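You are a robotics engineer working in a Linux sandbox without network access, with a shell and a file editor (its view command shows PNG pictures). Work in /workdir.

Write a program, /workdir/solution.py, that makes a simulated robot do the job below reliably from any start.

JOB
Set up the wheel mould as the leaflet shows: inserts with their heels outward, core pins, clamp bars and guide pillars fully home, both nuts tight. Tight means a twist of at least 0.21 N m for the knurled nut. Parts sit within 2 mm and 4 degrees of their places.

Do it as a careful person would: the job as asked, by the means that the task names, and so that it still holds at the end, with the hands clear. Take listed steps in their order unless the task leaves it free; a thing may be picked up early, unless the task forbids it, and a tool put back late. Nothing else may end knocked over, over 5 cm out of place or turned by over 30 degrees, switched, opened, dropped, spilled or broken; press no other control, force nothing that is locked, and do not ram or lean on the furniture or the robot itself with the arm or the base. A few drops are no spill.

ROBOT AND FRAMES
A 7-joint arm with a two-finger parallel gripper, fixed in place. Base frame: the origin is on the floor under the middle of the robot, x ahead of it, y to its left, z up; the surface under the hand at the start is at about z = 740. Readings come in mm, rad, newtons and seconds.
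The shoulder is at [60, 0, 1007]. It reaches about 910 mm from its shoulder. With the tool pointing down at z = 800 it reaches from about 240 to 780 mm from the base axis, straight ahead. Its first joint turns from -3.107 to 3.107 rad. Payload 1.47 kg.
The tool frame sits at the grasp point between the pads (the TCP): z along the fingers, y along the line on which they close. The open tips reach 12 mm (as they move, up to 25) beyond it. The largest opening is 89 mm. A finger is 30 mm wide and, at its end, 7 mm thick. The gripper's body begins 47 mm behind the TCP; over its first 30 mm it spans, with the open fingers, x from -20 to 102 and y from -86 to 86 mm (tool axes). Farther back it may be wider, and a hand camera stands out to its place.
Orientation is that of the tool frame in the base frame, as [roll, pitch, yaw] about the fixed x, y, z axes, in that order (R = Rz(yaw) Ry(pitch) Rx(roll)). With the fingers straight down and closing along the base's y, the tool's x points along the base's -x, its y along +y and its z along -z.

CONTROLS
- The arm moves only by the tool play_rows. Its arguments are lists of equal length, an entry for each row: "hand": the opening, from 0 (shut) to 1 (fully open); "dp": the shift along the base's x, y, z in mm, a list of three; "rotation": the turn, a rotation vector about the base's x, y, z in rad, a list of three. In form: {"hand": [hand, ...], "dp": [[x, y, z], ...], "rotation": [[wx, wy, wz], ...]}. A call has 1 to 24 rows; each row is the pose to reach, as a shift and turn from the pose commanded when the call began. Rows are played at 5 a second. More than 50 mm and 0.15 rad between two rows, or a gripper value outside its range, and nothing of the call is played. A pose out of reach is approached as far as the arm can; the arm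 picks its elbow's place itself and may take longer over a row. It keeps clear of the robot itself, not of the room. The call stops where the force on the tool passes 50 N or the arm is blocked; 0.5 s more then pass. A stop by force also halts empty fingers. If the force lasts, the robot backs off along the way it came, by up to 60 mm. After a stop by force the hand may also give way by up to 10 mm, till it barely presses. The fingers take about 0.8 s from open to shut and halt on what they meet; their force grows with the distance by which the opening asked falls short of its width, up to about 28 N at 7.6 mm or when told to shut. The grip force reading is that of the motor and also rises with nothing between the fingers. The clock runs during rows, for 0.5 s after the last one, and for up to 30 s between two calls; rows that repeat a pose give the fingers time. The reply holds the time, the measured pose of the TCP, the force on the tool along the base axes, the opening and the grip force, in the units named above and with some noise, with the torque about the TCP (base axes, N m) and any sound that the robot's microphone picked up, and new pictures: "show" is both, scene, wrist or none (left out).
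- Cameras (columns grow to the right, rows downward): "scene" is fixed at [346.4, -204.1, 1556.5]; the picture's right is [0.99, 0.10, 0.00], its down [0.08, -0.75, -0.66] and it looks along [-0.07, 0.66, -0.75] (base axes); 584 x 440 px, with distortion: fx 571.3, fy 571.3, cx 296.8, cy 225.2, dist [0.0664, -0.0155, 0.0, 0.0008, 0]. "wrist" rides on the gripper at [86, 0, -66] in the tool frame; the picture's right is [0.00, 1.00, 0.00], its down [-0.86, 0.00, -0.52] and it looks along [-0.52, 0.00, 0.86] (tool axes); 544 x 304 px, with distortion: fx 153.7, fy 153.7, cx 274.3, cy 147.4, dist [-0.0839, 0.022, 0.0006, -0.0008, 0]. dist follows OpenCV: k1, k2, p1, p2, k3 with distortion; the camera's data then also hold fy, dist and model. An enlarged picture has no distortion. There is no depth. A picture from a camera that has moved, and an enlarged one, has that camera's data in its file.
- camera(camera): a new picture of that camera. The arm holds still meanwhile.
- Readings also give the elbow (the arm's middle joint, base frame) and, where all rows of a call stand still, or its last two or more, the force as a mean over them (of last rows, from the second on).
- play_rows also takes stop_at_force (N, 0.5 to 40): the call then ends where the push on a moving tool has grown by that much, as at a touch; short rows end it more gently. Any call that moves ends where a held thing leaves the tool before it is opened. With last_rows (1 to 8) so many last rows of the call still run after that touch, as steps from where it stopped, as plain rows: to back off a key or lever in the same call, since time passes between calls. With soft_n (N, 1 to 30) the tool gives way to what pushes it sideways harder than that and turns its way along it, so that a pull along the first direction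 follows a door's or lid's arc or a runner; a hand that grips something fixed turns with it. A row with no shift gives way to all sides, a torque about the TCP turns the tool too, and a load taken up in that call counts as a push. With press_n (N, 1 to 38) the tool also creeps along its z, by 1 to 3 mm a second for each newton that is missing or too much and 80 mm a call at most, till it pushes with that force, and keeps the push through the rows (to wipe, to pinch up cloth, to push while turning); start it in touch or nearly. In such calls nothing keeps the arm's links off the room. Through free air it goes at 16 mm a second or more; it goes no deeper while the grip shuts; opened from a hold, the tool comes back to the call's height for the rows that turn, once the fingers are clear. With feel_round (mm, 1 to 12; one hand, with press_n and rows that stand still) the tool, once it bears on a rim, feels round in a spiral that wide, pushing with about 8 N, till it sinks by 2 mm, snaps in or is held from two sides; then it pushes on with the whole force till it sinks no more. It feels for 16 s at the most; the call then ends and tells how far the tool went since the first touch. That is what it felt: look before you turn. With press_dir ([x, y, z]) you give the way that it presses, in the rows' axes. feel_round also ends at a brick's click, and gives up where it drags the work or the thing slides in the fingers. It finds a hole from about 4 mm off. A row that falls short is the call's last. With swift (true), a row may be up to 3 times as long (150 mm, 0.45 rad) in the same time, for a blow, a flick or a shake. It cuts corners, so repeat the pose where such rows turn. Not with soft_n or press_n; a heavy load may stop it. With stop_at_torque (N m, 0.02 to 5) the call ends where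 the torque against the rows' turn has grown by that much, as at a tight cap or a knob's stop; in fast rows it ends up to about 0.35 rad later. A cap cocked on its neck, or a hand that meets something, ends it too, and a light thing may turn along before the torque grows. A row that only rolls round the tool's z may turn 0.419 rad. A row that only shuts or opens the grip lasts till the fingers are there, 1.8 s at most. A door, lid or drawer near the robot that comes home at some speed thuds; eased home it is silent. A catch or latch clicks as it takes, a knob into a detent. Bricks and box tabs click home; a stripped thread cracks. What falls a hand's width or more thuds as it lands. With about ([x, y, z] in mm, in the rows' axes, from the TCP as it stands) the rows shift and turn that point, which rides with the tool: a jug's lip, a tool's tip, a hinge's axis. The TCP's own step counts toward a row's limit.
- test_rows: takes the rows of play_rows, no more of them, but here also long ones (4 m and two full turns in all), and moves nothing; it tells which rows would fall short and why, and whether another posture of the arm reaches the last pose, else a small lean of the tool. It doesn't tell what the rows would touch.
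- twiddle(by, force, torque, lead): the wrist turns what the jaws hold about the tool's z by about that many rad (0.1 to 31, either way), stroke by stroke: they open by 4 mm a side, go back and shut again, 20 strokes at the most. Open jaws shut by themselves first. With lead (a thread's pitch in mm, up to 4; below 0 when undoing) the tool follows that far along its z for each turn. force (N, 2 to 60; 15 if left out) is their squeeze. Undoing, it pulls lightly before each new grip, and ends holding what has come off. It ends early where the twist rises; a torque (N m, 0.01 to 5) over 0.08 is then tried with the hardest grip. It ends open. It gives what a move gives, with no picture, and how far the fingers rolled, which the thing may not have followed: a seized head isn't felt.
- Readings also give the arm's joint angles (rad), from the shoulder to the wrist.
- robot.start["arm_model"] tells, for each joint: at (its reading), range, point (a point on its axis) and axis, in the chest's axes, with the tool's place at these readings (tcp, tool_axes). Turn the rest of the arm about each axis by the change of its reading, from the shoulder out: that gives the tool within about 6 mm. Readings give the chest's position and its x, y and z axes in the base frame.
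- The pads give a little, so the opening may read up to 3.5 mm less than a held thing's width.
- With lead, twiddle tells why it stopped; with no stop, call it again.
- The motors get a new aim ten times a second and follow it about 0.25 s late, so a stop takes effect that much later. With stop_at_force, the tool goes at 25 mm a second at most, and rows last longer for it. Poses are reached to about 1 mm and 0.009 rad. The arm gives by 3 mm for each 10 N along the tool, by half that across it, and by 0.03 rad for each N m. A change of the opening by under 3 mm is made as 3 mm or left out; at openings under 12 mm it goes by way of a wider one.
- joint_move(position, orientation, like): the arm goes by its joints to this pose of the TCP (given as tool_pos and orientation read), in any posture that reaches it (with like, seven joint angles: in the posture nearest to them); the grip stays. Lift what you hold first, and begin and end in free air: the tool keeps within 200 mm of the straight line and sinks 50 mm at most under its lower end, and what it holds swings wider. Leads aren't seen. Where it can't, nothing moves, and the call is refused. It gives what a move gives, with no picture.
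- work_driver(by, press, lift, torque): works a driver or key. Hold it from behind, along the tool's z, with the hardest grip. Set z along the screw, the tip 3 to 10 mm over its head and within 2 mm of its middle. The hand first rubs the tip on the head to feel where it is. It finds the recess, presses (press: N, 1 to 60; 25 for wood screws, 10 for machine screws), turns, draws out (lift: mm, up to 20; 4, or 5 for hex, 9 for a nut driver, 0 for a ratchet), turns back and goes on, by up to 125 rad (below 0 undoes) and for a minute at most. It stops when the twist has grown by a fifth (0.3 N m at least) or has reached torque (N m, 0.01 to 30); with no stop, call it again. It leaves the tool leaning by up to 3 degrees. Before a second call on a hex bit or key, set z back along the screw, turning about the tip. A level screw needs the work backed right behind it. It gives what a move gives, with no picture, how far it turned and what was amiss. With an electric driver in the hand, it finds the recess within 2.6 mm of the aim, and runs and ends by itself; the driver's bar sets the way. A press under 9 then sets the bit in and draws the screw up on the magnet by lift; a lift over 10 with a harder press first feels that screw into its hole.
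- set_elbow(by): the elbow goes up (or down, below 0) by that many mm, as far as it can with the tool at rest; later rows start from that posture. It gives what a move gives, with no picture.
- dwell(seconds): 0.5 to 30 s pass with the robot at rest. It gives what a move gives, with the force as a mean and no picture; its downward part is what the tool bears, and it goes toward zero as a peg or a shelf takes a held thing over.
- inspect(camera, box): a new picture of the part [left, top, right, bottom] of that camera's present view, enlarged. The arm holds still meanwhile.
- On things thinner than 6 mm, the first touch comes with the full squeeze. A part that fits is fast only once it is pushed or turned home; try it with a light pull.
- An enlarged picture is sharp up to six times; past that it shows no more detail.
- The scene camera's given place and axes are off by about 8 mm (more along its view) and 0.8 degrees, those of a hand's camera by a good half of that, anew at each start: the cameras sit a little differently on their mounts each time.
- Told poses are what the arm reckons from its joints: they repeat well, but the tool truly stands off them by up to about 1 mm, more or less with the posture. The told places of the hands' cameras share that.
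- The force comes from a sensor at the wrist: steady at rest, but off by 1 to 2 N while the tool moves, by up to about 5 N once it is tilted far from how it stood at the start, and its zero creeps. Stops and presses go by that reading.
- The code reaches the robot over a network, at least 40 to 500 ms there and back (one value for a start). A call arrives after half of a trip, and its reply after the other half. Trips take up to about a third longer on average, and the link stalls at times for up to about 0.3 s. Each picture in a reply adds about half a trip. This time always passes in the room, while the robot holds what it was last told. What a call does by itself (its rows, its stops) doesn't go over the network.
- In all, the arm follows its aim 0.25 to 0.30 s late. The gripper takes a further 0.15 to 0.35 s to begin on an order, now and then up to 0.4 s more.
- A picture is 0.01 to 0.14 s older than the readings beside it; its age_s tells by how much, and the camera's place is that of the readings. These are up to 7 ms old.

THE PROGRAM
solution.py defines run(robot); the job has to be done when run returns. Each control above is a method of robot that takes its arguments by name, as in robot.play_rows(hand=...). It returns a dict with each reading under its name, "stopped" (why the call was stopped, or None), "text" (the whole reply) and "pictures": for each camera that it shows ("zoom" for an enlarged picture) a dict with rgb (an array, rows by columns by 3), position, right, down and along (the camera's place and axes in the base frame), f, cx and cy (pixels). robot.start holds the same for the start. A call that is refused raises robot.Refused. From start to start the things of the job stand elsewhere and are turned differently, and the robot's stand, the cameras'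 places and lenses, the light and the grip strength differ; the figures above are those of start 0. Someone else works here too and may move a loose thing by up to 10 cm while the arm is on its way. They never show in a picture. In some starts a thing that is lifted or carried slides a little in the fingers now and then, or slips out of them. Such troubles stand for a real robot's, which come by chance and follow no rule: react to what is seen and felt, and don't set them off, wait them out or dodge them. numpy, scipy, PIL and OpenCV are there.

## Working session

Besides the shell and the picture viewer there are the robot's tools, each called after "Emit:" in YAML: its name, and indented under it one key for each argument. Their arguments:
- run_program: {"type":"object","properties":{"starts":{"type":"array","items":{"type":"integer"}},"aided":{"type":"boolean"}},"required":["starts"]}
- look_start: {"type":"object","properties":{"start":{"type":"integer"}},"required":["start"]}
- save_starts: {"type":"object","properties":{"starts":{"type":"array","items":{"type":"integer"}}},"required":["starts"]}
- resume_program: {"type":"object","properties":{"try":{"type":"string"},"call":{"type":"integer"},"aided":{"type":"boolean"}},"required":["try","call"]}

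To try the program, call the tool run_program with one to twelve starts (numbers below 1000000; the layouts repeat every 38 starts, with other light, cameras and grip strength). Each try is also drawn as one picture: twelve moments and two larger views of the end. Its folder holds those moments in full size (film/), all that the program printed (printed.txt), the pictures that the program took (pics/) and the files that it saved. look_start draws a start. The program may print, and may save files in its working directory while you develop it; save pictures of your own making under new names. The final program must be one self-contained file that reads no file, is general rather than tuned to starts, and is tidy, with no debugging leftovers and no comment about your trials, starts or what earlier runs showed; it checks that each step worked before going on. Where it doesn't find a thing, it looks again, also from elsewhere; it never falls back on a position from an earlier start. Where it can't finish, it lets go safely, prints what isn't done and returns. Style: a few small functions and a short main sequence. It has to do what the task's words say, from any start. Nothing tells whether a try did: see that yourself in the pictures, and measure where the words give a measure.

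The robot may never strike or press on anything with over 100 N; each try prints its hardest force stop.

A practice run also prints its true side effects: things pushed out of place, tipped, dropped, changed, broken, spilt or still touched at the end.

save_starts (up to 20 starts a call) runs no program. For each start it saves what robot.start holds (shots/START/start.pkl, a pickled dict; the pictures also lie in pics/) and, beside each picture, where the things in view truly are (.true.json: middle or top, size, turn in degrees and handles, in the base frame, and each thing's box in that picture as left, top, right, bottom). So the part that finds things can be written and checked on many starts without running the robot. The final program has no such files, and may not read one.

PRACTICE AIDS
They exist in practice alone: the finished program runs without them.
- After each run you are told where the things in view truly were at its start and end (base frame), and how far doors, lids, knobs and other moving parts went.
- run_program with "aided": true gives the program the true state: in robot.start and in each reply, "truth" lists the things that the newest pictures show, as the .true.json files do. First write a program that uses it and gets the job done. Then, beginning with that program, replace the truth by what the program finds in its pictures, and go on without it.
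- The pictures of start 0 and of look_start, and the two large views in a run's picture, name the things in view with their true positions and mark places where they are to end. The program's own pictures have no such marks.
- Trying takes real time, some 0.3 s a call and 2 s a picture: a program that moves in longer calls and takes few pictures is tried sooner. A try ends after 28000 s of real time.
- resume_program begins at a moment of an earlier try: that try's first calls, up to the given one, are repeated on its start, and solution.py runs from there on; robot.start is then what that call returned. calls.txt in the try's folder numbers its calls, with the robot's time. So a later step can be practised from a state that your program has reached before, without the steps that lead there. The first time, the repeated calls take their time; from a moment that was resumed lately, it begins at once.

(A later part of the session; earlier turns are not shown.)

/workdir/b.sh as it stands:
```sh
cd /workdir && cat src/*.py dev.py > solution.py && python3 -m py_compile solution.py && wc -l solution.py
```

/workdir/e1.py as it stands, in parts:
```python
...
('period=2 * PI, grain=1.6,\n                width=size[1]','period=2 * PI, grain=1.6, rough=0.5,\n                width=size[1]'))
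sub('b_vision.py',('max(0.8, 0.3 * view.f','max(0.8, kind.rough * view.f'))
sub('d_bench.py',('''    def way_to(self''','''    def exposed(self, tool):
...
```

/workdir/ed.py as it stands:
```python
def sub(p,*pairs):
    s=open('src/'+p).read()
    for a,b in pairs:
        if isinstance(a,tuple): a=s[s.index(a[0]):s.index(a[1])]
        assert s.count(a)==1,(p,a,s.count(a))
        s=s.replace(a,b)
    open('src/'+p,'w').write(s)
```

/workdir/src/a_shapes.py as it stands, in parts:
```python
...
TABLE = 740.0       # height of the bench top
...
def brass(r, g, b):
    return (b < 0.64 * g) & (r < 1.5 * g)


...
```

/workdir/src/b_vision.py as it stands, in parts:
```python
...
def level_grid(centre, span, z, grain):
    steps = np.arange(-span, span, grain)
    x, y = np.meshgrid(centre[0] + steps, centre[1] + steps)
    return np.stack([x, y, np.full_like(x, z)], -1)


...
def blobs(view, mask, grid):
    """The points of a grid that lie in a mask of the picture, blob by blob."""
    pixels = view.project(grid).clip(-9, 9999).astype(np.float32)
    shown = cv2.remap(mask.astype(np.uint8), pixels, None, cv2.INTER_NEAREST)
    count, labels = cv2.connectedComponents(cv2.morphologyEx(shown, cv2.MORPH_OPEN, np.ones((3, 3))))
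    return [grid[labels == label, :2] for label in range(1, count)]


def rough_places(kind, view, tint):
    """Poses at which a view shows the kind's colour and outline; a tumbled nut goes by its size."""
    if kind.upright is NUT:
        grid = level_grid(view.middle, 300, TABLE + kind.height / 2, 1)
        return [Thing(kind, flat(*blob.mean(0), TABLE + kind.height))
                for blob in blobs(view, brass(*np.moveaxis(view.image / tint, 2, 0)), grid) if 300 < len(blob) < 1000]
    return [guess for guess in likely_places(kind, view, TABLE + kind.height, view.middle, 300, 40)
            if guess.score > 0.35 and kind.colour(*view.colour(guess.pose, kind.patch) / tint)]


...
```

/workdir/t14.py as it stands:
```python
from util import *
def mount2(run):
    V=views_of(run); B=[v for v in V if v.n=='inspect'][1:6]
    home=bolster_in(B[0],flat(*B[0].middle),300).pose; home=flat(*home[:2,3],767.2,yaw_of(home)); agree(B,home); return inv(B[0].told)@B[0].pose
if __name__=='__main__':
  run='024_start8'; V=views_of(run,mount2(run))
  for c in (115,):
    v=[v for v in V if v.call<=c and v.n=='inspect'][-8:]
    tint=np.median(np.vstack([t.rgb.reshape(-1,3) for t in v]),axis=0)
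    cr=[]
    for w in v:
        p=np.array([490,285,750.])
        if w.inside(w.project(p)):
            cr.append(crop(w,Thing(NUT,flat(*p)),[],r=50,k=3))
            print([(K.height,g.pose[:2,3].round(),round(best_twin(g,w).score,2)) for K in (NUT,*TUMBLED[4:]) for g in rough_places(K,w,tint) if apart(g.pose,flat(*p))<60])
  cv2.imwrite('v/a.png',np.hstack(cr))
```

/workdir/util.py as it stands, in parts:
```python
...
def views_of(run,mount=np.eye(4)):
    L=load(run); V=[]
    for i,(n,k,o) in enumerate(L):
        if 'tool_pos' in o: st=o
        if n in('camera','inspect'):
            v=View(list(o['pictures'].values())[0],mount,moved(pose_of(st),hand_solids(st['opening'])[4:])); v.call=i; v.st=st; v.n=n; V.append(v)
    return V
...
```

```bash
cd /workdir && cat src/c_arm.py src/d_bench.py
```

```text
# ---------------------------------------------------------------- moving

class Trouble(Exception):
    """A step did not work."""


class Cramped(Trouble):
    """The arm has come too near the robot's body."""


def tool_at(x, y, z, heading, lean=0.0):
    """The tool pointing down with the camera toward `heading`; a lean raises the camera."""
    return flat(x, y, z, heading) @ frame(turn=(PI, 0, 0)) @ frame(turn=(0, lean, 0))


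def lean_of(pose):
    return np.arccos(np.clip(-pose[2, 2], -1, 1))


def bearing(pose):
    return np.arctan2(pose[1, 3] - SHOULDER[1], pose[0, 3] - SHOULDER[0])


def roll_of(pose):
    """The last joint's turn: 0 with the camera away from the robot, which it cannot face."""
    return wrap(yaw_of(pose) - PI - bearing(pose))


def wrist_of(pose):
    """From the shoulder to the wrist: along the tool's z (real) and across it (imaginary)."""
    offset = pose[:3, 3] - SHOULDER
    along = offset @ pose[:3, 2]
    return complex(along - 247, np.sqrt(offset @ offset - along ** 2) - 76)


def reachable(pose):
    """Whether the arm gets there with its elbow up, its wrist bent and no joint at its end."""
    wrist = wrist_of(pose)
    span = abs(wrist)
    if not (185 if lean_of(pose) < 0.1 else 230) < span < FULL_SPAN:
        return False
    forearm = np.arccos((FOREARM ** 2 + span ** 2 - UPPER_ARM ** 2) / (2 * FOREARM * span)) + 0.22
    return np.angle(wrist) - forearm > 0.2 and abs(roll_of(pose)) < 2.85


def drawn_in(pose, by):
    """The pose, moved toward the robot, but no nearer than the arm can work."""
    outward = np.array([np.cos(bearing(pose)), np.sin(bearing(pose)), 0])
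    return frame(-outward * min(by, (pose[:3, 3] - SHOULDER) @ outward - 270)) @ pose


def within_reach(pose):
    longest = 76 + np.sqrt(615 ** 2 - (pose[2, 3] + 247 - SHOULDER[2]) ** 2)
    return drawn_in(pose, max(0, norm(pose[:2, 3] - SHOULDER[:2]) - longest))


def plumb(pose):
    """The pose without its lean, drawn in as far as that needs."""
    return within_reach(tool_at(*pose[:3, 3], yaw_of(pose) + PI))


class Arm:
    def __init__(self, robot):
        self.robot, self.state = robot, robot.start
        self.aim, self.opening = self.pose, robot.start["opening"]
        self.lens = robot.start["pictures"]["wrist"]
        self.camera = inv(self.pose) @ View(self.lens).told
        self.mount = np.eye(4)

    @property
    def pose(self):
        turn = Rotation.from_euler("xyz", self.state["orientation"]).as_rotvec()
        return frame(self.state["tool_pos"], turn)

    def rows(self, poses):
        return dict(hand=[float(np.clip(self.opening / FULL_OPENING, 0, 1))] * len(poses),
                    dp=[(pose[:3, 3] - self.aim[:3, 3]).tolist() for pose in poses],
                    rotation=[rotvec(pose @ inv(self.aim)).tolist() for pose in poses])

    def play(self, poses, **options):
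        """Plays poses as rows; tells why the call stopped, if it did."""
        self.state = self.robot.play_rows(**self.rows(poses), **options)
        self.aim, load = poses[-1], self.state["contact_force"][2]
        if self.state["stopped"] or "press_n" in options:
            self.aim = raised(self.pose, -0.35 * max(0, load - 2))
        elif load < 4:
            error = inv(self.aim) @ self.pose
            share = 0.4 if norm(error[:3, 3]) < 1.2 else 1.0
            self.aim = self.aim @ frame(share * error[:3, 3], share * rotvec(error))
        return self.state["stopped"]

    def path(self, start, goal, step):
        """Poses on the straight way to the goal, turning as the last joint allows."""
        roll = roll_of(start)
        if start is self.aim:
            roll = wrap(roll + self.state["joint angles"][6]) - self.state["joint angles"][6]
        turn = roll_of(goal) - roll + wrap(bearing(goal) - bearing(start))
        rest = rotvec(inv(start) @ flat(0, 0, 0, -turn) @ goal)
        shift = goal[:3, 3] - start[:3, 3]
        count = int(1.3 * max(norm(shift) / step, (abs(turn) + norm(rest)) / 0.145)) + 1
        shares = np.arange(1, count + 1) / count
        shares -= 0.29 * np.sin(2 * PI * shares) / (2 * PI)
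        poses = [flat(0, 0, 0, turn * s) @ start @ frame(turn=rest * s) for s in shares]
        for pose, s in zip(poses, shares):
            pose[:3, 3] = start[:3, 3] + shift * s
        return poses

    def move(self, *goals, step=45, **options):
        for goal in goals:
            poses = self.path(self.aim, goal, step) + [goal] * 2 * (goal is goals[-1])
            for first in range(0, len(poses), 24):
                if stopped := self.play(poses[first:first + 24], **options):
                    return stopped
        return None

    def go(self, *goals):
        for way in (goals, goals[-1:]):
            if stopped := self.move(*way):
                raise (Cramped if "robot's body" in stopped else Trouble)(f"the arm was {stopped.split(';')[0]}")
            if norm(self.pose[:3, 3] - goals[-1][:3, 3]) < 3 and norm(rotvec(inv(self.pose) @ goals[-1])) < 0.05:
                return
        raise Trouble("the arm fell short of its aim")

    def raise_elbow(self):
        """Keeps the elbow up and the wrist unflipped, and so the joints away from their ends."""
        if 0.6 < abs(self.state["joint angles"][2]) < 1.4:
            self.state = self.robot.set_elbow(by=200)
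            LOG('elbow', self.state["joint angles"][2])
        _, _, swivel, _, twist, bend, _ = self.state["joint angles"]
        if abs(swivel) > 1.1 or abs(twist) > 2 or bend < 0:
            self.unwind()

    def unwind(self):
        """Takes the plain posture in free air near the robot, and comes back."""
        here = self.aim
        clear = at_height(drawn_in(here, norm(here[:2, 3] - SHOULDER[:2]) - 400), TABLE + 250)
        if not reachable(clear):
            clear = plumb(clear)
        self.move(at_height(here, clear[2, 3]), clear)
        with suppress(self.robot.Refused):
            self.state = self.robot.joint_move(
                position=clear[:3, 3].tolist(),
                orientation=Rotation.from_matrix(clear[:3, :3]).as_euler("xyz").tolist(),
                like=[bearing(clear), -0.3, 0, 2.1, 0, 1.2, -roll_of(clear)])
        LOG('joint_move', np.array(self.state['joint angles']))
        self.aim = self.pose
        self.go(at_height(here, clear[2, 3]), here)

    def close_in(self, goal):
        """Goes down the last 6 mm to the goal in steps that each mend the error left."""
        for height in (4.5, 3, 1.5, 0):
            self.aim = self.pose
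            self.go(raised(goal, height))
        self.aim = self.pose

    def grip(self, opening):
        self.opening = opening
        self.play([self.aim] * 2)

    def touch(self, depth, force=4):
        """Goes down by at most `depth`; tells whether something was met."""
        return bool(self.move(raised(self.aim, -depth), step=2.5, stop_at_force=force))

    def look(self, points=None):
        """A wrist picture, enlarged so that it just takes in the points."""
        blind = moved(self.pose, hand_solids(self.state["opening"])[4:])
        if points is None:
            return View(self.robot.camera(camera="wrist")["pictures"]["wrist"], self.mount, blind)
        whole = View(self.lens)
        whole.pose = self.pose @ self.camera @ self.mount
        pixels = whole.project(np.asarray(points))
        half = np.maximum(np.ptp(pixels, axis=0) / whole.size, 1 / 6).max().clip(0, 1) * whole.size / 2
        middle = ((pixels.min(0) + pixels.max(0)) / 2).clip(half, whole.size - half)
        box = np.concatenate([middle - half, middle + half]).round().astype(int).tolist()
        return View(self.robot.inspect(camera="wrist", box=box)["pictures"]["zoom"], self.mount, blind)


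# ---------------------------------------------------------------- knowing the bench

def facing_away(pose):
    """The bolster's pose with its y away from the robot; its two ends are alike."""
    return pose if pose[:2, 1] @ pose[:2, 3] > 0 else pose @ flat(0, 0, 0, PI)


def bolster_in(view, near, span):
    """The bolster as one view shows it, whatever the camera's error."""
    found = [fit(BOLSTER, facing_away(guess.pose), [view], (8, 8, 8, 0.02, 0.02, 0.05), reaches=(6, 4, 2, 1))
             for guess in likely_places(BOLSTER, view, TABLE + BOLSTER.height, near[:2, 3], span, 3)]
    return max(found, key=lambda thing: thing.score, default=Thing(BOLSTER, near, 0))


def find_bolster(arm):
    """Looks where the first pictures suggest it, then all round."""
    z = TABLE + BOLSTER.height
    hints = [hint for picture in arm.robot.start["pictures"].values()
             for hint in likely_places(BOLSTER, View(picture), z, SHOULDER, 900, 2)]
    stations = [facing_away(hint.pose) for hint in sorted(hints, key=lambda hint: -hint.score)]
    stations += [flat(0, 0, z, bearing(arm.pose) + turn) @ flat(500, 0, 0, -PI / 2)
                 for turn in (0, -0.5, -1, -1.5, 0.5)]
    for station in stations:
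        with suppress(Cramped):
            arm.go(within_reach(station @ tool_at(30, -40, 260, PI)))
        found = bolster_in(arm.look(around(station, 200, 150)), station, 300)
        if found.score > 0.55:
            return flat(*found.pose[:2, 3], z, yaw_of(found.pose))
    raise Trouble("the bolster is not to be seen")


def agree(views, home):
    """The bolster's pose and the camera's seat on the hand that suit all views."""
    spread = np.array([20, 20, 0, 0, 0, 0.1, 5, 5, 5, 0.012, 0.012, 0.012])
    seen = [inv(view.pose) @ bolster_in(view, home, 130).pose for view in views]

    def misses(x):
        corners = around(shifted(home, x * spread), 100, 60)
        return np.concatenate([x] + [(around(shifted(view.told, (x * spread)[6:]) @ pose, 100, 60) - corners).ravel()
                                     for view, pose in zip(views, seen)])

    x = least_squares(misses, np.zeros(12), loss="soft_l1").x * spread
    for view in views:
        view.pose = shifted(view.told, x[6:])
    return fit(BOLSTER, shifted(home, x), views, (8, 8, 0, 0, 0, 0.05), reaches=(3, 2, 1, 0.7), mount=spread[6:])


def calibrate(arm):
    """Finds the bolster, and the seat of the hand's camera from several views of it."""
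    for _ in range(3):
        views, home = [], find_bolster(arm)
        for x, y, z, heading in [(30, -40, 180, PI), (-70, 0, 120, 0.75 * PI), (0, -60, 150, PI / 2),
                                 (-20, 30, 110, 0), (0, -60, 130, -PI / 4)]:
            with suppress(Cramped):
                arm.go(within_reach(home @ tool_at(x, y, z, heading)))
            views.append(arm.look(around(home, 115, 75)))
        bolster = agree(views, home)
        if bolster.score > 0.72:
            arm.mount = inv(views[0].told) @ views[0].pose
            return bolster, views
    raise Trouble("the views of the bolster do not agree")


class Bench:
    """What is known of the things on the bench."""

    def __init__(self, arm):
        self.arm, self.held = arm, None
        self.loose, self.filled, self.leaflet, self.felt = [], [], [], []
        self.stands = cycle([(0, -60, 230, 215), (-40, -110, 200, 270), (40, 0, 210, 270)])
        self.bolster, views = calibrate(arm)
        self.survey(views)
        self.area = Delaunay([*self.bolster.bounds()[:, :2], *(thing.pose[:2, 3] for thing in self.loose)])

    def seat(self, kind, index):
        return Thing(kind, self.bolster.pose @ kind.seats[index])

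    def vacant(self, kind):
        return [index for index in range(len(kind.seats)) if (kind, index) not in self.filled]

    def waiting(self, kind):
        return [thing for thing in self.loose if thing.kind.part is kind]

    def solids(self, but=None):
        things = [self.bolster] + [self.seat(*place) for place in self.filled] + self.loose
        return self.leaflet + self.felt + [
            solid for thing in things if thing is not but for solid in thing.solids()]

    def exposed(self, tool):
        """Whether the hand's camera would hang low outside the area that is known."""
        camera = apply(tool, (95, 0, -47))
        return camera[2] < TABLE + 65 and self.area.find_simplex(camera[:2]) < 0

    def way_to(self, goal):
        """The way that best keeps the hand off the leaflet and within reach."""
        start, hand = self.arm.aim, skin(hand_solids(self.arm.opening))

        def ease(way):
            poses = [pose for a, b in zip([start] + way, way) for pose in self.arm.path(a, b, 45)]
            gap = distance(self.leaflet, np.vstack([apply(pose, hand) for pose in poses])).min()
            return min(gap // 4, 5) - min(3, sum(not reachable(pose) for pose in poses))

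        detours = [[drawn_in(start, by), drawn_in(goal, by), goal] for by in (70, 150, 250)]
        return max([[goal], *detours, [plumb(start), plumb(goal), goal]], key=ease)

    def travel(self, goal, hang=25):
        """Goes up, across and down to the goal; the load hangs so far below the TCP."""
        arm, over = self.arm, at_height(goal, max(CLEAR + hang, goal[2, 3]))
        if arm.aim[2, 3] < CLEAR + hang - 1:
            arm.go(at_height(arm.aim, CLEAR + hang))
        arm.raise_elbow()
        try:
            arm.go(*self.way_to(over))
        except Cramped:
            arm.unwind()
            arm.go(*self.way_to(over))
        arm.raise_elbow()
        if over[2, 3] > goal[2, 3] + 0.1:
            arm.go(goal)

    def check_bolster(self, held=()):
        """Fits the bolster anew from where the hand is."""
        view = self.arm.look(around(self.bolster.pose, 105, 67))
        found = refit(self.bolster, [view], self.solids(but=self.bolster) + list(held))
        LOG('bolster', found.score, (inv(self.bolster.pose) @ found.pose)[:2, 3])
        if found.score < 0.45:
            raise Trouble("the bolster is not where it was")
        self.bolster = found

    def check_around(self, target):
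        """Makes sure that what stood round the target has not been moved."""
        view = self.arm.look(around(target.pose, 120, 120))
        for thing in self.loose:
            if thing is not target and not thing.kind.upright and apart(thing.pose, target.pose) < 130:
                shown = view.sees(apply(thing.pose, thing.kind.patch[:, :3]), self.solids()).all()
                if shown and refit(thing, [view], self.solids(but=thing)).score < 0.2:
                    raise Trouble(f"a {thing.kind.name} has been moved")

    def proud(self, kind, index):
        """How far above this seat a close look shows a part to stand; None if it shows none."""
        seat = self.seat(kind, index)
        view = self.arm.look(seat.bounds(12))
        for guess in (0, 6, 12, 18):
            found = fit(kind, raised(seat.pose, guess), [view], (1.5, 1.5, 4, 0, 0, 0.02), reaches=CLOSE)
            LOG('SEATED', kind.name, index, found.score, (inv(seat.pose) @ found.pose)[:3, 3], darkness(found, view))
            if confirmed(found, view) and apart(found.pose, seat.pose) < 2.5:
                return found.pose[2, 3] - seat.pose[2, 3]
        return None

    def survey(self, earlier=()):
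        """Looks over the bench, each time from other places, and lists the loose things."""
        views, tiles, (ahead, side, height, width) = list(earlier), [], next(self.stands)
        home = self.bolster.pose @ flat(ahead, 0, 0)
        for x, heading in [(-290, 0), (-110, 0), (50, 0), (210, 0), (230, PI), (60, PI), (-110, PI), (-270, PI)]:
            with suppress(Cramped):
                self.travel(within_reach(home @ tool_at(x, side, height, heading)))
            tiles.append(self.arm.look(around(home @ flat(x, 0, -15), 135, width)))
            if not self.leaflet:
                views.append(self.arm.look())
        if not self.leaflet and (leaflet := find_leaflet(views + tiles)):
            self.leaflet = leaflet.solids()
        self.tint = np.median(np.vstack([tile.rgb.reshape(-1, 3) for tile in tiles]), axis=0)
        if earlier:
            self.loose = self.pick_out(self.standing(tiles, STEPS))
        else:
            self.follow_bolster(tiles)
            self.loose = self.pick_out(self.lying(tiles) + self.standing(tiles, (*STEPS, UPTURNED, *TUMBLED)))
        LOG('survey', len(self.loose), [t.kind.name[-3:] + '%.2f' % t.score for t in self.loose[-4:]])

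    def follow_bolster(self, views):
        """Notices if the bolster has been moved."""
        found = max((bolster_in(view, self.bolster.pose, 220) for view in views), key=lambda seen: seen.score)
        LOG('follow', found.score, (inv(self.bolster.pose) @ found.pose)[:3, 3])
        if found.score > 0.45 and apart(found.pose, self.bolster.pose) > 4:
            self.bolster = Thing(BOLSTER, flat(*found.pose[:2, 3], TABLE + BOLSTER.height, yaw_of(found.pose)))

    def lying(self, views):
        """The pins and pillars on their sides on which several views agree."""
        seen = [thing for view in views
                for thing in lying_in(view, self.tint, view.middle, 300, self.bolster.solids())]
        votes = [sum(other.score for other in seen if other.kind is thing.kind and apart(other.pose, thing.pose) < 5
                     and abs(other.pose[:2, 0] @ thing.pose[:2, 0]) > 0.95) for thing in seen]
        return [Thing(thing.kind, thing.pose, vote + thing.score) for thing, vote in zip(seen, votes) if vote > 1.4]

    def standing(self, views, kinds):
        """Standing things, each rated by all views together and by the two that bear it out best."""
        guesses, rated, taken = [], [], self.leaflet + self.bolster.solids()
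        for view, kind in product(views, [HOLDER] + [kind for kind in kinds if self.vacant(kind.part)]):
            guesses += [best_twin(guess, view) for guess in rough_places(kind, view, self.tint)
                        if not overlaps(guess, taken)]
        for guess in sorted(guesses, key=lambda guess: -guess.score):
            if guess.score > 0.5 and not overlaps(guess, taken) and not any(
                    other.kind is guess.kind and apart(other.pose, guess.pose) < 5 for other in rated):
                scores = sorted(refit(guess, [view], taken).score for view in views)
                joint = refit(guess, views, taken, 5)
                rated.append(Thing(guess.kind, joint.pose, (joint.score + np.mean(scores[-2:])) / 2))
        return rated

    def pick_out(self, candidates):
        """The likeliest candidates that leave each other room, no more of a kind than are still loose."""
        chosen, taken = [], self.leaflet + self.bolster.solids()
        wanted = {kind: len(self.vacant(kind)) for kind in STEPS} | {HOLDER: 1}
        for thing in sorted(candidates, key=lambda thing: -thing.score):
            if (thing.score > 0.6 and wanted[thing.kind.part] and not overlaps(thing, taken)
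                    and all(apart(thing.pose, other.pose) > 9 for other in chosen)):
                wanted[thing.kind.part] -= 1
                taken += thing.solids()
                chosen.append(thing)
        return chosen


def overlaps(thing, solids):
    foot = apply(at_height(thing.pose, TABLE + 6), thing.kind.edges[:, :3] * (1, 1, 0))
    return distance(solids, foot).min() < (-4 if thing.kind in LYING else -1)
```

```bash
cd /workdir && cat src/e_plan.py src/f_job.py; cat dev.py
```

```text
# ---------------------------------------------------------------- planning

SLACK = 7.0         # by which the open fingers are wider than the part
RIGHTING = 0.96     # the hand's largest lean at the bench top; the rest of a right angle is its least


@dataclass(eq=False)
class Grasp:
    thing: Thing
    hold: np.ndarray        # the part's pose in the tool's frame
    width: float
    direct: bool            # whether the part can go into its seat, or be stood up, like this
    cost: float             # how much less secure it is than the plain grasp

    @property
    def tool(self):
        return self.thing.pose @ inv(self.hold)

    @property
    def opening(self):
        return self.width + (2 * SLACK if self.thing.kind in LYING else SLACK)

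    @property
    def hang(self):
        """How far the part, or else the hand, reaches below the TCP."""
        return max(30, self.tool[2, 3] - self.thing.bounds(0)[:, 2].min())

    def room(self, solids, tool=None):
        """How far the open hand stays from the solids."""
        tool = self.tool if tool is None else tool
        near = [solid for solid in solids if distance([solid], tool[:3, 3]) < 190]
        return distance(near, apply(tool, skin(hand_solids(self.opening)))).min()


def grips(kind):
    """Where the fingers can close on a part: place and heading, width, and the lean that leads straight on."""
    if kind is INSERT:
        return [(flat(0, 0, 0, k * PI / 2), kind.width, None if k % 2 else 0) for k in range(4)]
    if kind is BAR:
        return [(flat(-2.85, 0, 0, turn), kind.width, 0) for turn in (PI / 2, -PI / 2)]
    if not kind.period:
        return [(flat(0, 0, 0, k * PI / 12), kind.width, 0) for k in range(24)]
    found = [(flat(0, y, 0, turn), np.ptp(kind.edges[:, 0]), None) for y in (0, 10, -10) for turn in (PI / 2, -PI / 2)]
    for turn, lean in product((0, PI), (RIGHTING, RIGHTING - PI / 2)):
        place = flat(0, 0, 0, turn) @ flat(-np.sign(lean) * kind.setback, 0, 0)
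        if any(lean_of(inv(pose) @ place @ tool_at(0, 0, 0, 0, lean)) < RIGHTING + 0.01 for _, pose in kind.better):
            found.append((place, kind.width, lean))
    return found


def grasps(thing):
    """All ways to take a part from above; a leaning hand reaches farther, or nearer."""
    kind = thing.kind
    for place, width, straight in grips(kind):
        floor = min(kind.height - 2, 10.5 if straight is None else 99)
        for lean in {straight or 0, 0, 0.2, 0.35, 0.5, 0.65, -0.25}:
            depth = min(kind.depth + 8 * abs(lean), floor - (15 - 13 * abs(lean)) * abs(np.sin(lean)))
            tool = place @ tool_at(0, 0, -depth, 0, lean) @ flat(13 * lean, 0, -tip_length(width))
            cost = 0 if lean == straight else 5 * abs(lean) + 2 * (straight is None)
            if reachable(thing.pose @ tool):
                yield Grasp(thing, inv(tool), width, lean == straight, cost)


def goals(bench, grasp):
    """The vacant seats that the hand can serve with this grasp, with their merits."""
    kind = grasp.thing.kind
    near = bench.leaflet + [solid for thing in bench.loose if thing is not grasp.thing for solid in thing.solids()]
    for index, turn in product(bench.vacant(kind), [0] if kind.period else np.arange(12) * PI / 6):
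        seat = kind.seats[index] @ flat(0, 0, 0, turn)
        tool = bench.bolster.pose @ seat @ inv(grasp.hold)
        if reachable(tool) and reachable(at_height(tool, LOOKOUT)):
            yield min(grasp.room(near, tool), 15) - abs(abs(roll_of(tool)) - 1), index, seat


def is_direct(bench, grasp):
    return grasp.direct and (
        grasp.thing.kind not in (INSERT, BAR) or any(goal[0] > 0 for goal in goals(bench, grasp)))


def merit(bench, grasp):
    """A grasp is good if it has room, is secure and leads straight on."""
    gap = grasp.room(bench.solids(but=grasp.thing))
    return (min(gap, 10) - 10 * (gap < 1.5) + 8 * is_direct(bench, grasp)
            - 6 * bench.exposed(grasp.tool) - grasp.cost - 0.5 * abs(roll_of(grasp.tool)))


def best_grasp(bench, things):
    options = [grasp for thing in things for grasp in grasps(thing)]
    if not options:
        raise Trouble(f"the {things[0].kind.name} is out of reach")
    return max(options, key=lambda grasp: merit(bench, grasp))


def clearings(bench):
    """The emptiest spots between the places where things have been seen on the bench."""
    spots = level_grid(bench.bolster.pose[:2, 3], 320, TABLE + 8, 10).reshape(-1, 3)
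    reach = norm((spots - SHOULDER)[:, :2], axis=1)
    inland = (bench.area.find_simplex(spots[:, None, :2] + ring(0, 0, 0, 25, 8)[:, :2]) >= 0).all(1)
    spots = spots[inland & (reach > 340) & (reach < 620)]
    free = distance(bench.solids(), spots)
    for _ in range(20):
        spot = spots[free.argmax()]
        free[norm(spots - spot, axis=1) < 55] = 0
        yield spot[:2]


def turn_up(grasp):
    """Renames the grasp of a fallen part: the side toward the hand is to be its top."""
    kind, pose = min(grasp.thing.kind.better, key=lambda better: lean_of(inv(grasp.hold @ better[1])))
    grasp.thing, grasp.hold = Thing(kind, grasp.thing.pose @ pose), grasp.hold @ pose


def free_place(bench, grasp):
    """A pose on the bench at which the held part can be set down and taken better."""
    kind, solids, places = grasp.thing.kind, bench.solids(), []
    for (rank, spot), turn in product(enumerate(clearings(bench)), np.arange(12) * PI / 6):
        if rank > 6 and places:
            break
        there = Thing(kind, flat(*spot, TABLE + kind.height, turn))
        tool = there.pose @ inv(grasp.hold)
        gap = min(grasp.room(solids, tool), distance(solids, skin(there.solids())).min(), 25)
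        if gap > 3 and reachable(tool) and abs(roll_of(tool)) < (2.6 if lean_of(tool) < 0.1 else 1.7):
            later = max(merit(bench, again) for again in grasps(there)) if kind.period else 0
            places.append((0.5 * gap + later - abs(roll_of(tool)) - 20 * bench.exposed(tool), there.pose))
    if not places:
        raise Trouble("there is no free place on the bench")
    return max(places, key=lambda place: place[0])[1]


# ---------------------------------------------------------------- handling

def sight(bench, thing):
    """Finds a loose part anew in a close picture."""
    kind, others = thing.kind, bench.solids(but=thing)
    if kind in LYING:
        view = bench.arm.look(thing.bounds(25))
        seen = lying_in(view, bench.tint, thing.pose[:2, 3], 70, bench.bolster.solids())
        found = min((one for one in seen if one.kind is kind), default=Thing(kind, thing.pose, 0),
                    key=lambda one: apart(one.pose, thing.pose))
    else:
        view = bench.arm.look(thing.bounds(12))
        found = best_twin(thing, view, others)
    LOG('sight', found.score, found.pose[:2, 3] - thing.pose[:2, 3], wrap(yaw_of(found.pose) - yaw_of(thing.pose)))
    if not confirmed(found, view):
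        raise Trouble(f"the {kind.name} is not where it was")
    thing.pose = found.pose


def choose(bench, kind):
    """Goes over the part to take next, which may be one that is in the way, and plans its grasp."""
    if not bench.waiting(kind):
        raise Trouble(f"no {kind.name} is to be seen")
    grasp = best_grasp(bench, bench.waiting(kind))
    in_the_way = [thing for thing in bench.loose
                  if thing is not grasp.thing and thing.kind is not HOLDER and grasp.room(thing.solids()) < 1]
    if in_the_way:
        grasp = best_grasp(bench, in_the_way)
    bench.arm.grip(grasp.opening)
    bench.travel(at_height(grasp.tool, LOOKOUT))
    sight(bench, grasp.thing)
    bench.check_around(grasp.thing)
    return best_grasp(bench, [grasp.thing])


def take(bench, grasp):
    arm, thing = bench.arm, grasp.thing
    arm.grip(grasp.opening)
    bench.travel(raised(grasp.tool, thing.kind.depth + 30))
    if thing.kind not in LYING:
        sight(bench, thing)
    if norm(rotvec(inv(arm.aim) @ grasp.tool)) > 0.3:
        raise Trouble(f"the {thing.kind.name} has turned")
    arm.go(raised(grasp.tool, thing.kind.depth + 12))
    arm.move(grasp.tool, step=4, stop_at_force=6)
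    if arm.pose[2, 3] > grasp.tool[2, 3] + 2.5:
        bench.felt += moved(raised(arm.pose, -4), hand_solids(grasp.opening)[4::4])
        raise Trouble(f"the fingers met something beside the {thing.kind.name}")
    arm.grip(0)
    if abs(arm.state["opening"] - grasp.width) > 3:
        arm.grip(grasp.opening)
        raise Trouble(f"the fingers missed the {thing.kind.name}")
    centred = grasp.hold[1, 3]
    grasp.hold = inv(arm.pose) @ thing.pose
    grasp.hold[1, 3] = centred
    bench.loose.remove(thing)
    bench.held, bench.felt = grasp, []


def check_hold(bench, grasp):
    """Measures how the part lies in the fingers, as it may have slid; tells whether that worked."""
    arm, kind = bench.arm, grasp.thing.kind
    held = Thing(kind, arm.pose @ grasp.hold)
    view = arm.look(held.bounds(12))
    for slid in (0, 5, 10):
        found = fit(kind, raised(held.pose, -slid), [view], (3, 3, 3, 0.05, 0.05, 0.03), reaches=CLOSE)
        hold = inv(arm.pose) @ found.pose
        LOG('hand', kind.name, found.score, hold[:3, 3] - grasp.hold[:3, 3], np.degrees(rotvec(hold @ inv(grasp.hold))), arm.state['opening'])
        if found.score > 0.7 and confirmed(found, view) and abs(arm.state["opening"] - grasp.width) < 3:
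            if norm(rotvec(hold @ inv(grasp.hold))) < 0.03:
                hold[:3, :3] = grasp.hold[:3, :3]
            grasp.hold = hold
            return True
    return False


def let_go(bench):
    if bench.held:
        bench.arm.grip(bench.held.opening)
        bench.held = None


def set_aside(bench, grasp):
    """Puts the held part on a free spot: a fallen one upright if it can, an upturned one on its side."""
    arm, kind = bench.arm, grasp.thing.kind
    if kind is UPTURNED:
        grasp.hold = inv(tool_at(0, 0, 11, 0, RIGHTING))
    elif kind.upright and grasp.direct:
        turn_up(grasp)
    grasp.thing.pose = free_place(bench, grasp)
    LOG('aside', (inv(bench.bolster.pose) @ grasp.thing.pose)[:2, 3], roll_of(grasp.tool), lean_of(grasp.tool))
    bench.travel(raised(grasp.tool, 30), grasp.hang)
    if not kind.upright:
        check_hold(bench, grasp)
    arm.go(raised(grasp.tool, 14))
    met = arm.touch(22, force=5)
    LOG('set', met, arm.pose[2, 3] - grasp.tool[2, 3])
    if not met or arm.pose[2, 3] > grasp.tool[2, 3] + 10:
        bench.felt += grasp.thing.solids()
        raise Trouble(f"the {kind.name} does not meet the bench where it should")
    arm.go(arm.pose)
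    let_go(bench)
    bench.loose.append(grasp.thing)
    arm.go(at_height(arm.aim, CLEAR + 40))


def lower(bench, grasp, goal):
    """Lowers the held part to the goal, feeling for the way where it bears on a rim."""
    arm, tool = bench.arm, goal @ inv(grasp.hold)

    def left():
        return (arm.pose @ grasp.hold)[2, 3] - goal[2, 3]

    for force in (6, 10, 10, 10, 10):
        met = arm.move(raised(tool, -1.5), step=2, stop_at_force=force)
        LOG('down', bool(met), (inv(tool) @ arm.pose)[:3, 3] * (1, 1, -1))
        if left() > 2 and not check_hold(bench, grasp):
            break
        if left() <= 2:
            return
        arm.play([arm.aim] * 4, press_n=12, feel_round=3)
        LOG('feel', (arm.state['stopped'] or '')[16:60], (inv(tool) @ arm.pose)[:3, 3] * (1, 1, -1), arm.state['contact_force'])
        arm.move(arm.pose)
        tool = raised(arm.pose, -left())
    raise Trouble(f"the {grasp.thing.kind.name} does not go in")


def tighten(arm, seat):
    """Runs the nut between the fingers down its stud until the twist is well above the one asked."""
    def twiddle(by, torque):
        arm.state = arm.robot.twiddle(by=by, force=20, torque=torque, lead=1.25)
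        arm.aim, arm.opening = arm.pose, arm.state["opening"]
        LOG('twiddle', arm.state['stopped'], arm.state['fingers rolled'], arm.pose[:3, 3] - seat[:3, 3])
        return "torque asked" in (arm.state["stopped"] or "")

    lowest = seat[2, 3] + tip_length(NUT.width) - NUT.depth + 2
    for _ in range(5):
        if twiddle(31, 0.25) and (twiddle(1, 0.31) or twiddle(1, 0.25)):
            return
        arm.go(tool_at(*seat[:2, 3], max(arm.aim[2, 3], lowest), yaw_of(arm.aim) + PI))
    raise Trouble("the nut does not get tight")


def press_home(bench, kind, top):
    """Pushes on a part's top with shut fingers."""
    arm = bench.arm
    x, y, z = apply(top, (0, 25 * (kind is BAR), 0))
    arm.grip(0)
    arm.go(tool_at(x, y, z + tip_length(0) + 22, yaw_of(arm.aim) + PI))
    arm.touch(30, force=20)
    arm.go(at_height(arm.aim, z + tip_length(0) + 40))
    arm.grip(kind.width + SLACK)


def finish(bench, kind, index):
    """Gets the part that stands in its seat between the fingers fully home, and checks that it is."""
    arm, seat = bench.arm, bench.seat(kind, index).pose
    if kind is NUT:
        tighten(arm, seat)
    arm.go(raised(arm.aim, 45))
    proud = bench.proud(kind, index)
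    if proud is not None and proud > 3.5 and kind is not NUT:
        press_home(bench, kind, seat)
        proud = bench.proud(kind, index)
    if proud is None or proud > 4:
        raise Trouble(f"the {kind.name} is not home")
    bench.filled.append((kind, index))


def install(bench, grasp):
    arm, kind = bench.arm, grasp.thing.kind
    _, index, seat = max(goals(bench, grasp), key=lambda goal: goal[0])

    def tool(height):
        return raised(bench.bolster.pose @ seat @ inv(grasp.hold), height)

    def line_up():
        if not check_hold(bench, grasp):
            raise Trouble(f"the {kind.name} has slipped")
        bench.check_bolster(moved(arm.pose @ grasp.hold, kind.solids))

    bench.travel(at_height(tool(0), CLEAR + grasp.hang), grasp.hang)
    line_up()
    arm.go(at_height(tool(0), arm.aim[2, 3]), tool(kind.entry + 10))
    line_up()
    arm.close_in(tool(kind.entry + 2))
    LOG('over', (inv(tool(kind.entry + 2)) @ arm.pose)[:3, 3] * (1, 1, -1), np.degrees(rotvec(inv(tool(0)) @ arm.pose)))
    lower(bench, grasp, raised(bench.bolster.pose @ seat, 8 if kind in (BAR, NUT) else 0))
    if kind is not NUT:
        let_go(bench)
    bench.held = None
    finish(bench, kind, index)


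def free_hand(bench):
    if bench.held:
        bench.arm.grip(0)
        if bench.arm.state["opening"] > 4:
            set_aside(bench, bench.held)
    let_go(bench)
    bench.arm.go(at_height(bench.arm.aim, max(LOOKOUT, bench.arm.aim[2, 3])))


def recover(bench, kind):
    """Sets down what is held and looks over the bench anew; a missing part may be in a seat."""
    free_hand(bench)
    bench.arm.grip(FULL_OPENING)
    bench.survey()
    for index in bench.vacant(kind):
        if len(bench.waiting(kind)) < len(bench.vacant(kind)):
            x, y, z = bench.seat(kind, index).pose[:3, 3]
            tool = tool_at(x, y, z + 60, bearing(bench.bolster.pose))
            bench.arm.grip(kind.width + SLACK)
            bench.travel(tool)
            if (proud := bench.proud(kind, index)) is not None:
                if kind is NUT:
                    bench.arm.touch(60 - proud - tip_length(kind.width) + kind.depth - 1.5)
                finish(bench, kind, index)


def fit_all(bench, kind):
    """Fills all seats of a kind; a part that cannot go straight in is set aside and taken anew."""
    trouble = None
    for _ in range(2 * len(kind.seats) + 18):
        try:
            if trouble:
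                recover(bench, kind)
                trouble = None
            elif bench.vacant(kind):
                grasp = choose(bench, kind)
                straight = grasp.thing.kind is kind and is_direct(bench, grasp)
                LOG('GRASP', grasp.thing.kind.name, merit(bench, grasp), straight, grasp.thing.pose[:2, 3], roll_of(grasp.tool), lean_of(grasp.tool), grasp.room(bench.solids(but=grasp.thing)))
                take(bench, grasp)
                (install if straight else set_aside)(bench, grasp)
        except (Trouble, bench.arm.robot.Refused) as error:
            trouble = error
            LOG('TROUBLE', error, bench.arm.state['opening'])
    if bench.vacant(kind):
        raise Trouble(trouble or f"no way was found to fit the {kind.name}")


def withdraw(bench):
    """Leaves the hand empty and clear; what finds no free place is let go where it first touches."""
    try:
        free_hand(bench)
    except (Trouble, bench.arm.robot.Refused):
        if bench.held:
            bench.arm.touch(200, force=5)
            let_go(bench)
        bench.arm.move(raised(bench.arm.aim, 80))


def run(robot):
    bench = None
    try:
        bench = Bench(Arm(robot))
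        LOG(bench.bolster.score, bench.bolster.pose[:2, 3], bench.arm.mount[:3, 3], rotvec(bench.arm.mount) * 1000)
        for kind in STEPS:
            fit_all(bench, kind)
        print("The wheel mould is set up.")
    except (Trouble, robot.Refused) as trouble:
        missing = {kind.name: len(bench.vacant(kind) if bench else kind.seats) for kind in STEPS}
        print(f"Stopped, as {trouble}. Not fitted:",
              ", ".join(f"{count} x {name}" for name, count in missing.items() if count))
    if bench:
        withdraw(bench)


import pickle as _pk, time as _time, traceback as _tb
np.set_printoptions(precision=2, suppress=True, linewidth=200)
_LOG = open('log.txt', 'w')
def LOG(*a):
    print('[%d]' % (len(REC.log) - 1), *[round(float(x), 2) if isinstance(x, (float, np.floating)) else x for x in a], file=_LOG, flush=True)
class _Rec:
    def __init__(s, r): s._r = r; s.log = [('start', {}, r.start)]; s.start = r.start; s.Refused = r.Refused
    def __getattr__(s, n):
        def f(**k):
            o = getattr(s._r, n)(**k); s.log.append((n, k, o))
            if o.get('stopped') and 'stop_at_force' not in k: LOG('STOP', n, o['stopped'])
            if o.get('sound'): LOG('SOUND', o['sound'])
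            return o
        return f
_run = run
def run(robot):
    global REC
    REC = _Rec(robot); t0 = _time.time()
    try: _run(REC)
    except Exception: LOG(_tb.format_exc()); print(_tb.format_exc()[-90:])
    finally:
        import cv2
        for n, k, o in REC.log:
            for p in o.get('pictures', {}).values(): p['rgb'] = cv2.imencode('.png', p['rgb'])[1]
        _pk.dump(REC.log, open('log.pkl', 'wb')); print('real', round(_time.time() - t0), 'calls', len(REC.log))
```

```bash
cd /workdir && cat t16.py; echo ----; cat t9n.py; echo ----; cat exp3.py; echo ----; cat exp2.py; echo ---; cat s.sh; cat st.py; cat c.py; cat ed.py; ls runs | tail -20
```

```text
from t14 import *
run='024_start8'; V=views_of(run,mount2(run))
v=[v for v in V if v.call<=115 and v.n=='inspect'][-8:]
tint=np.median(np.vstack([t.rgb.reshape(-1,3) for t in v]),axis=0); cr=[]
for w in v:
    p=np.array([418,237,750.])
    if w.inside(w.project(p)):
        cr.append(crop(w,Thing(NUT,flat(*p)),[],r=25,k=6))
        print([(K.height,g.pose[:2,3].round(),round(best_twin(g,w).score,2)) for K in (NUT,*TUMBLED[4:]) for g in rough_places(K,w,tint) if apart(g.pose,flat(*p))<40])
w=[v for v in V if v.call in(203,204,205,206) and v.n=='inspect'][0]; cr.append(cv2.resize(w.rgb[...,::-1],(536,300)))
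cv2.imwrite('v/a.png',np.hstack(cr))
L=load(run)
for i in (93,94,96): print(L[i][2]['tool_pos'])
----
from util import *
LOG=lambda *a:None
exec(open('src/d_bench.py').read())
KS=(NUT,*TUMBLED[4:])
for arg in sys.argv[1:]:
  run,*sel=arg.split(',')
  m,bxy=mount_of(run); V=views_of(run,m)
  calls=[int(re.match(r'\[(\d+)\]',l).group(1)) for l in open(f'runs/{run}/log.txt') if ' survey ' in l]
  for c in [calls[int(i)] for i in sel]:
    tiles=[v for v in V if v.call<=c and v.n=='inspect'][-8:]
    B=Bench.__new__(Bench); B.leaflet=[]; B.filled=[]; B.loose=[]; B.felt=[]
    B.bolster=max((bolster_in(v,flat(*bxy,767.2),150) for v in tiles),key=lambda t:t.score)
    B.tint=np.median(np.vstack([t.rgb.reshape(-1,3) for t in tiles]),axis=0)
    t0=time.time(); cs=[t for t in B.standing(tiles,KS) if t.kind is not HOLDER and t.score>0.5]; print(run,c,'time',round(time.time()-t0,1),end=' ')
    cs.sort(key=lambda t:-t.score)
    while cs:
        g=[t for t in cs if apart(t.pose,cs[0].pose)<20]; print(' | ',cs[0].pose[:2,3].round(),round(yaw_of(cs[0].pose),2),' '.join('URD'[KS.index(t.kind)]+':%.2f'%t.score for t in g[:4]),end=''); cs=[t for t in cs if t not in g]
    print()
----

FLIP1 = tumbled(NUT, 0, 0, ON_ITS_RIM, setback=0)
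FLIP2 = tumbled(NUT, 0, PI / 2, TUMBLED[5])
def step(bench, things):
    bench.waiting = lambda kind: things
    try:
        grasp = choose(bench, NUT)
        LOG('GRASP', grasp.thing.kind.name, grasp.thing.kind.height, grasp.direct, grasp.thing.pose[:2, 3], roll_of(grasp.tool), lean_of(grasp.tool))
        take(bench, grasp); set_aside(bench, grasp)
        return grasp.thing
    finally:
        del bench.waiting
def _run(robot):
    bench = Bench(Arm(robot))
    for n in range(2):
        try:
            t = min(bench.waiting(NUT), key=lambda t: abs(norm(t.pose[:2, 3] - SHOULDER[:2]) - 480))
            for K in (FLIP1, FLIP2)[:2 - n]:
                t.kind = K
                while t.kind is K: t = step(bench, [t])
        except Trouble as e: LOG('TROUBLE in setup', e)
        LOG('SETUP DONE')
        trouble = True
        for _ in range(8):
            try:
                if trouble:
                    free_hand(bench); bench.arm.grip(FULL_OPENING); bench.survey(); trouble = False
                    LOG('NUTS', [(t.kind.name, round(t.kind.height), round(t.score, 2)) for t in bench.waiting(NUT)])
                fallen = [t for t in bench.waiting(NUT) if t.kind.upright]
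                if not fallen: break
                t = step(bench, fallen)
                if t.kind is NUT:
                    choose_ = bench.travel(tool_at(*t.pose[:2, 3], LOOKOUT, bearing(t.pose))); sight(bench, t); LOG('RIGHTED')
            except Trouble as e: LOG('TROUBLE', e); trouble = True
    withdraw(bench)
----

_take = take
_rng = np.random.default_rng(int(_time.time()))
DROPS = [1, 1, 1]
STEPS_ALL = STEPS
def take(bench, grasp):
    _take(bench, grasp)
    arm, kind = bench.arm, grasp.thing.kind
    if kind is INSERT and DROPS and not any(t.kind.upright for t in bench.loose):
        DROPS.pop()
        spot = next(clearings(bench))
        mode = _rng.integers(4)
        b = bearing(flat(*spot, 0))
        tool = tool_at(*spot, TABLE + 50, b)
        tool = tool @ frame(turn=[(0, 1.05, 0), (1.0, 0, 0), (0, 1.05, 0), (0, 0.5, 0)][mode])
        tool = raised(tool, [0, 25, 60, 70][mode])
        LOG('DROP', mode)
        bench.travel(tool, 60)
        arm.grip(70); arm.go(raised(arm.aim, 50)); arm.grip(0)
        raise Trouble('deliberate drop')
_fit_all = fit_all
def fit_all(bench, kind):
    if kind is INSERT:
        try: _fit_all(bench, kind)
        except Trouble as e: LOG('AGAIN', e); _fit_all(bench, kind)
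---
for d in runs/$1_start*; do echo "== $d"; grep -E "TROUBLE|STOP|SOUND|aside|set |feel|Trouble|Error" $d/log.txt | grep -v -E "twiddle the twist at|it sank and" | cut -c1-170; done
import sys,glob,re,numpy as np,collections
np.set_printoptions(precision=2,suppress=True,linewidth=200)
D=collections.defaultdict(list)
for f in sorted(g for a in sys.argv[1:] for g in glob.glob(f'runs/{a}_start*/log.txt')):
    kind=''
    for l in open(f):
        m=re.match(r'\[\d+\] (\w+) (.*)',l)
        if not m: continue
        key,rest=m.groups(); nums=[float(x) for x in re.findall(r'-?\d+\.?\d*(?:e-?\d+)?',rest)]
        if key=='GRASP': kind=re.match(r'[a-z ]+',rest).group().strip(); D[key,kind].append([nums[0],nums[-1]])
        if key in('hand','sight','bolster','over','SEATED'): D[key,kind].append(nums)
        if key=='down': D[key,kind].append([('True' in rest)*1.]+nums)
for k in sorted(D):
    a=np.array(D[k]); print(k,len(a),'\n   med',np.median(a,0),'min',a.min(0),'max',a.max(0))
from util import *
L=load(sys.argv[1])
for i in range(int(sys.argv[2]),int(sys.argv[3])+1):
    n,k,o=L[i]
    if 'tool_pos' in o: print(i,n[:4],len(k.get('dp',[])),np.array(k.get('dp',[0])[-1]).round(1),o['tool_pos'],'F',o['contact_force'],o['opening'],np.array(o['joint angles']),o['elbow'][2],(o['stopped'] or '')[:70],[x for x in o if x not in L[3][2] and x not in('mean force','stopped')])
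def sub(p,*pairs):
    s=open('src/'+p).read()
    for a,b in pairs:
        if isinstance(a,tuple): a=s[s.index(a[0]):s.index(a[1])]
        assert s.count(a)==1,(p,a,s.count(a))
        s=s.replace(a,b)
    open('src/'+p,'w').write(s)
021_start85
022_start79
022_start83
022_start84
022_start86
022_start87
022_start88
022_start89
022_start90
022_start91
022_start92
023_start0
023_start10
023_start14
023_start3
023_start8
024_start0
024_start10
024_start3
024_start8
```

```bash
cd /workdir && export OMP_NUM_THREADS=1 && cat > t17.py <<'E'
from t14 import *
run='024_start8'; V=views_of(run,mount2(run))
v=[v for v in V if v.call<=115 and v.n=='inspect'][-8:]
tint=np.median(np.vstack([t.rgb.reshape(-1,3) for t in v]),axis=0); cr=[]
for w in v:
    grid = level_grid(w.middle, 300, TABLE + 13.6, 1)
    print([(b.mean(0).round(),len(b)) for b in blobs(w, brass(*np.moveaxis(w.image / tint, 2, 0)), grid) if len(b)>30])
E
python3 t17.py; grep -n -E "NUTS|survey|SETUP|TROUBLE|RIGHT" runs/024_start8/log.txt
```

```text
[(array([-48., 747.]), 1914), (array([ -3., 824.]), 809)]
[(array([ 44., 676.]), 798)]
[]
[(array([426., 244.]), 273), (array([590., 293.]), 570)]
[(array([426., 244.]), 252), (array([587., 295.]), 548)]
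[(array([426., 244.]), 300), (array([583., 298.]), 562)]
[]
[]
2:[38] survey 15 ['bar0.83', 'lar0.81', 'lar0.81', 'nut0.80']
18:[96] SETUP DONE
20:[115] survey 14 ['pin0.81', 'pin0.80', 'bar0.80', 'nut0.73']
21:[115] NUTS [('knurled nut', 14, np.float64(0.73))]
32:[151] TROUBLE in setup the tumbled knurled nut does not meet the bench where it should
33:[151] SETUP DONE
39:[183] survey 15 ['bar0.82', 'bar0.80', 'lar0.78', 'nut0.75']
40:[183] NUTS [('knurled nut', 14, np.float64(0.82)), ('tumbled knurled nut', 14, np.float64(0.75))]
```

```bash
cd /workdir && export OMP_NUM_THREADS=1 && python3 - <<'E'
from ed import sub
sub('b_vision.py',('if 300 < len(blob) < 1000]','if 150 < len(blob) < 1000]'))
E
sh b.sh; python3 t16.py; python3 t9n.py 024_start8,1,2 024_start0,1 024_start3,1
```

```text
1394 solution.py
[(np.float64(27.200000000000003), array([426., 244.]), np.float64(0.6)), (np.float64(14.000000000000002), array([424., 244.]), np.float64(0.54))]
[(np.float64(27.200000000000003), array([426., 244.]), np.float64(0.91)), (np.float64(14.000000000000002), array([426., 242.]), np.float64(0.33))]
[(np.float64(27.200000000000003), array([426., 244.]), np.float64(0.73)), (np.float64(14.000000000000002), array([430., 239.]), np.float64(0.39))]
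[436.6, 249.3, 770.4]
[436.6, 249.3, 770.4]
[437.0, 249.1, 864.5]Traceback (most recent call last):
  File "/workdir/t9n.py", line 7, in <module>
    m,bxy=mount_of(run); V=views_of(run,m)
          ~~~~~~~~^^^^^
  File "/workdir/util.py", line 36, in mount_of
    l0=[l for l in open(f'runs/{run}/log.txt') if re.match(r'\[\d+\] 0\.\d',l)][0]
       ~~~~~~~~~~~~~~~~~~~~~~~~~~~~~~~~~~~~~~~~~~~~~~~~~~~~~~~~~~~~~~~~~~~~~~~~^^^
IndexError: list index out of range
```

```bash
cd /workdir && sh b.sh && cat exp3.py >> solution.py
```

```text
1394 solution.py
```

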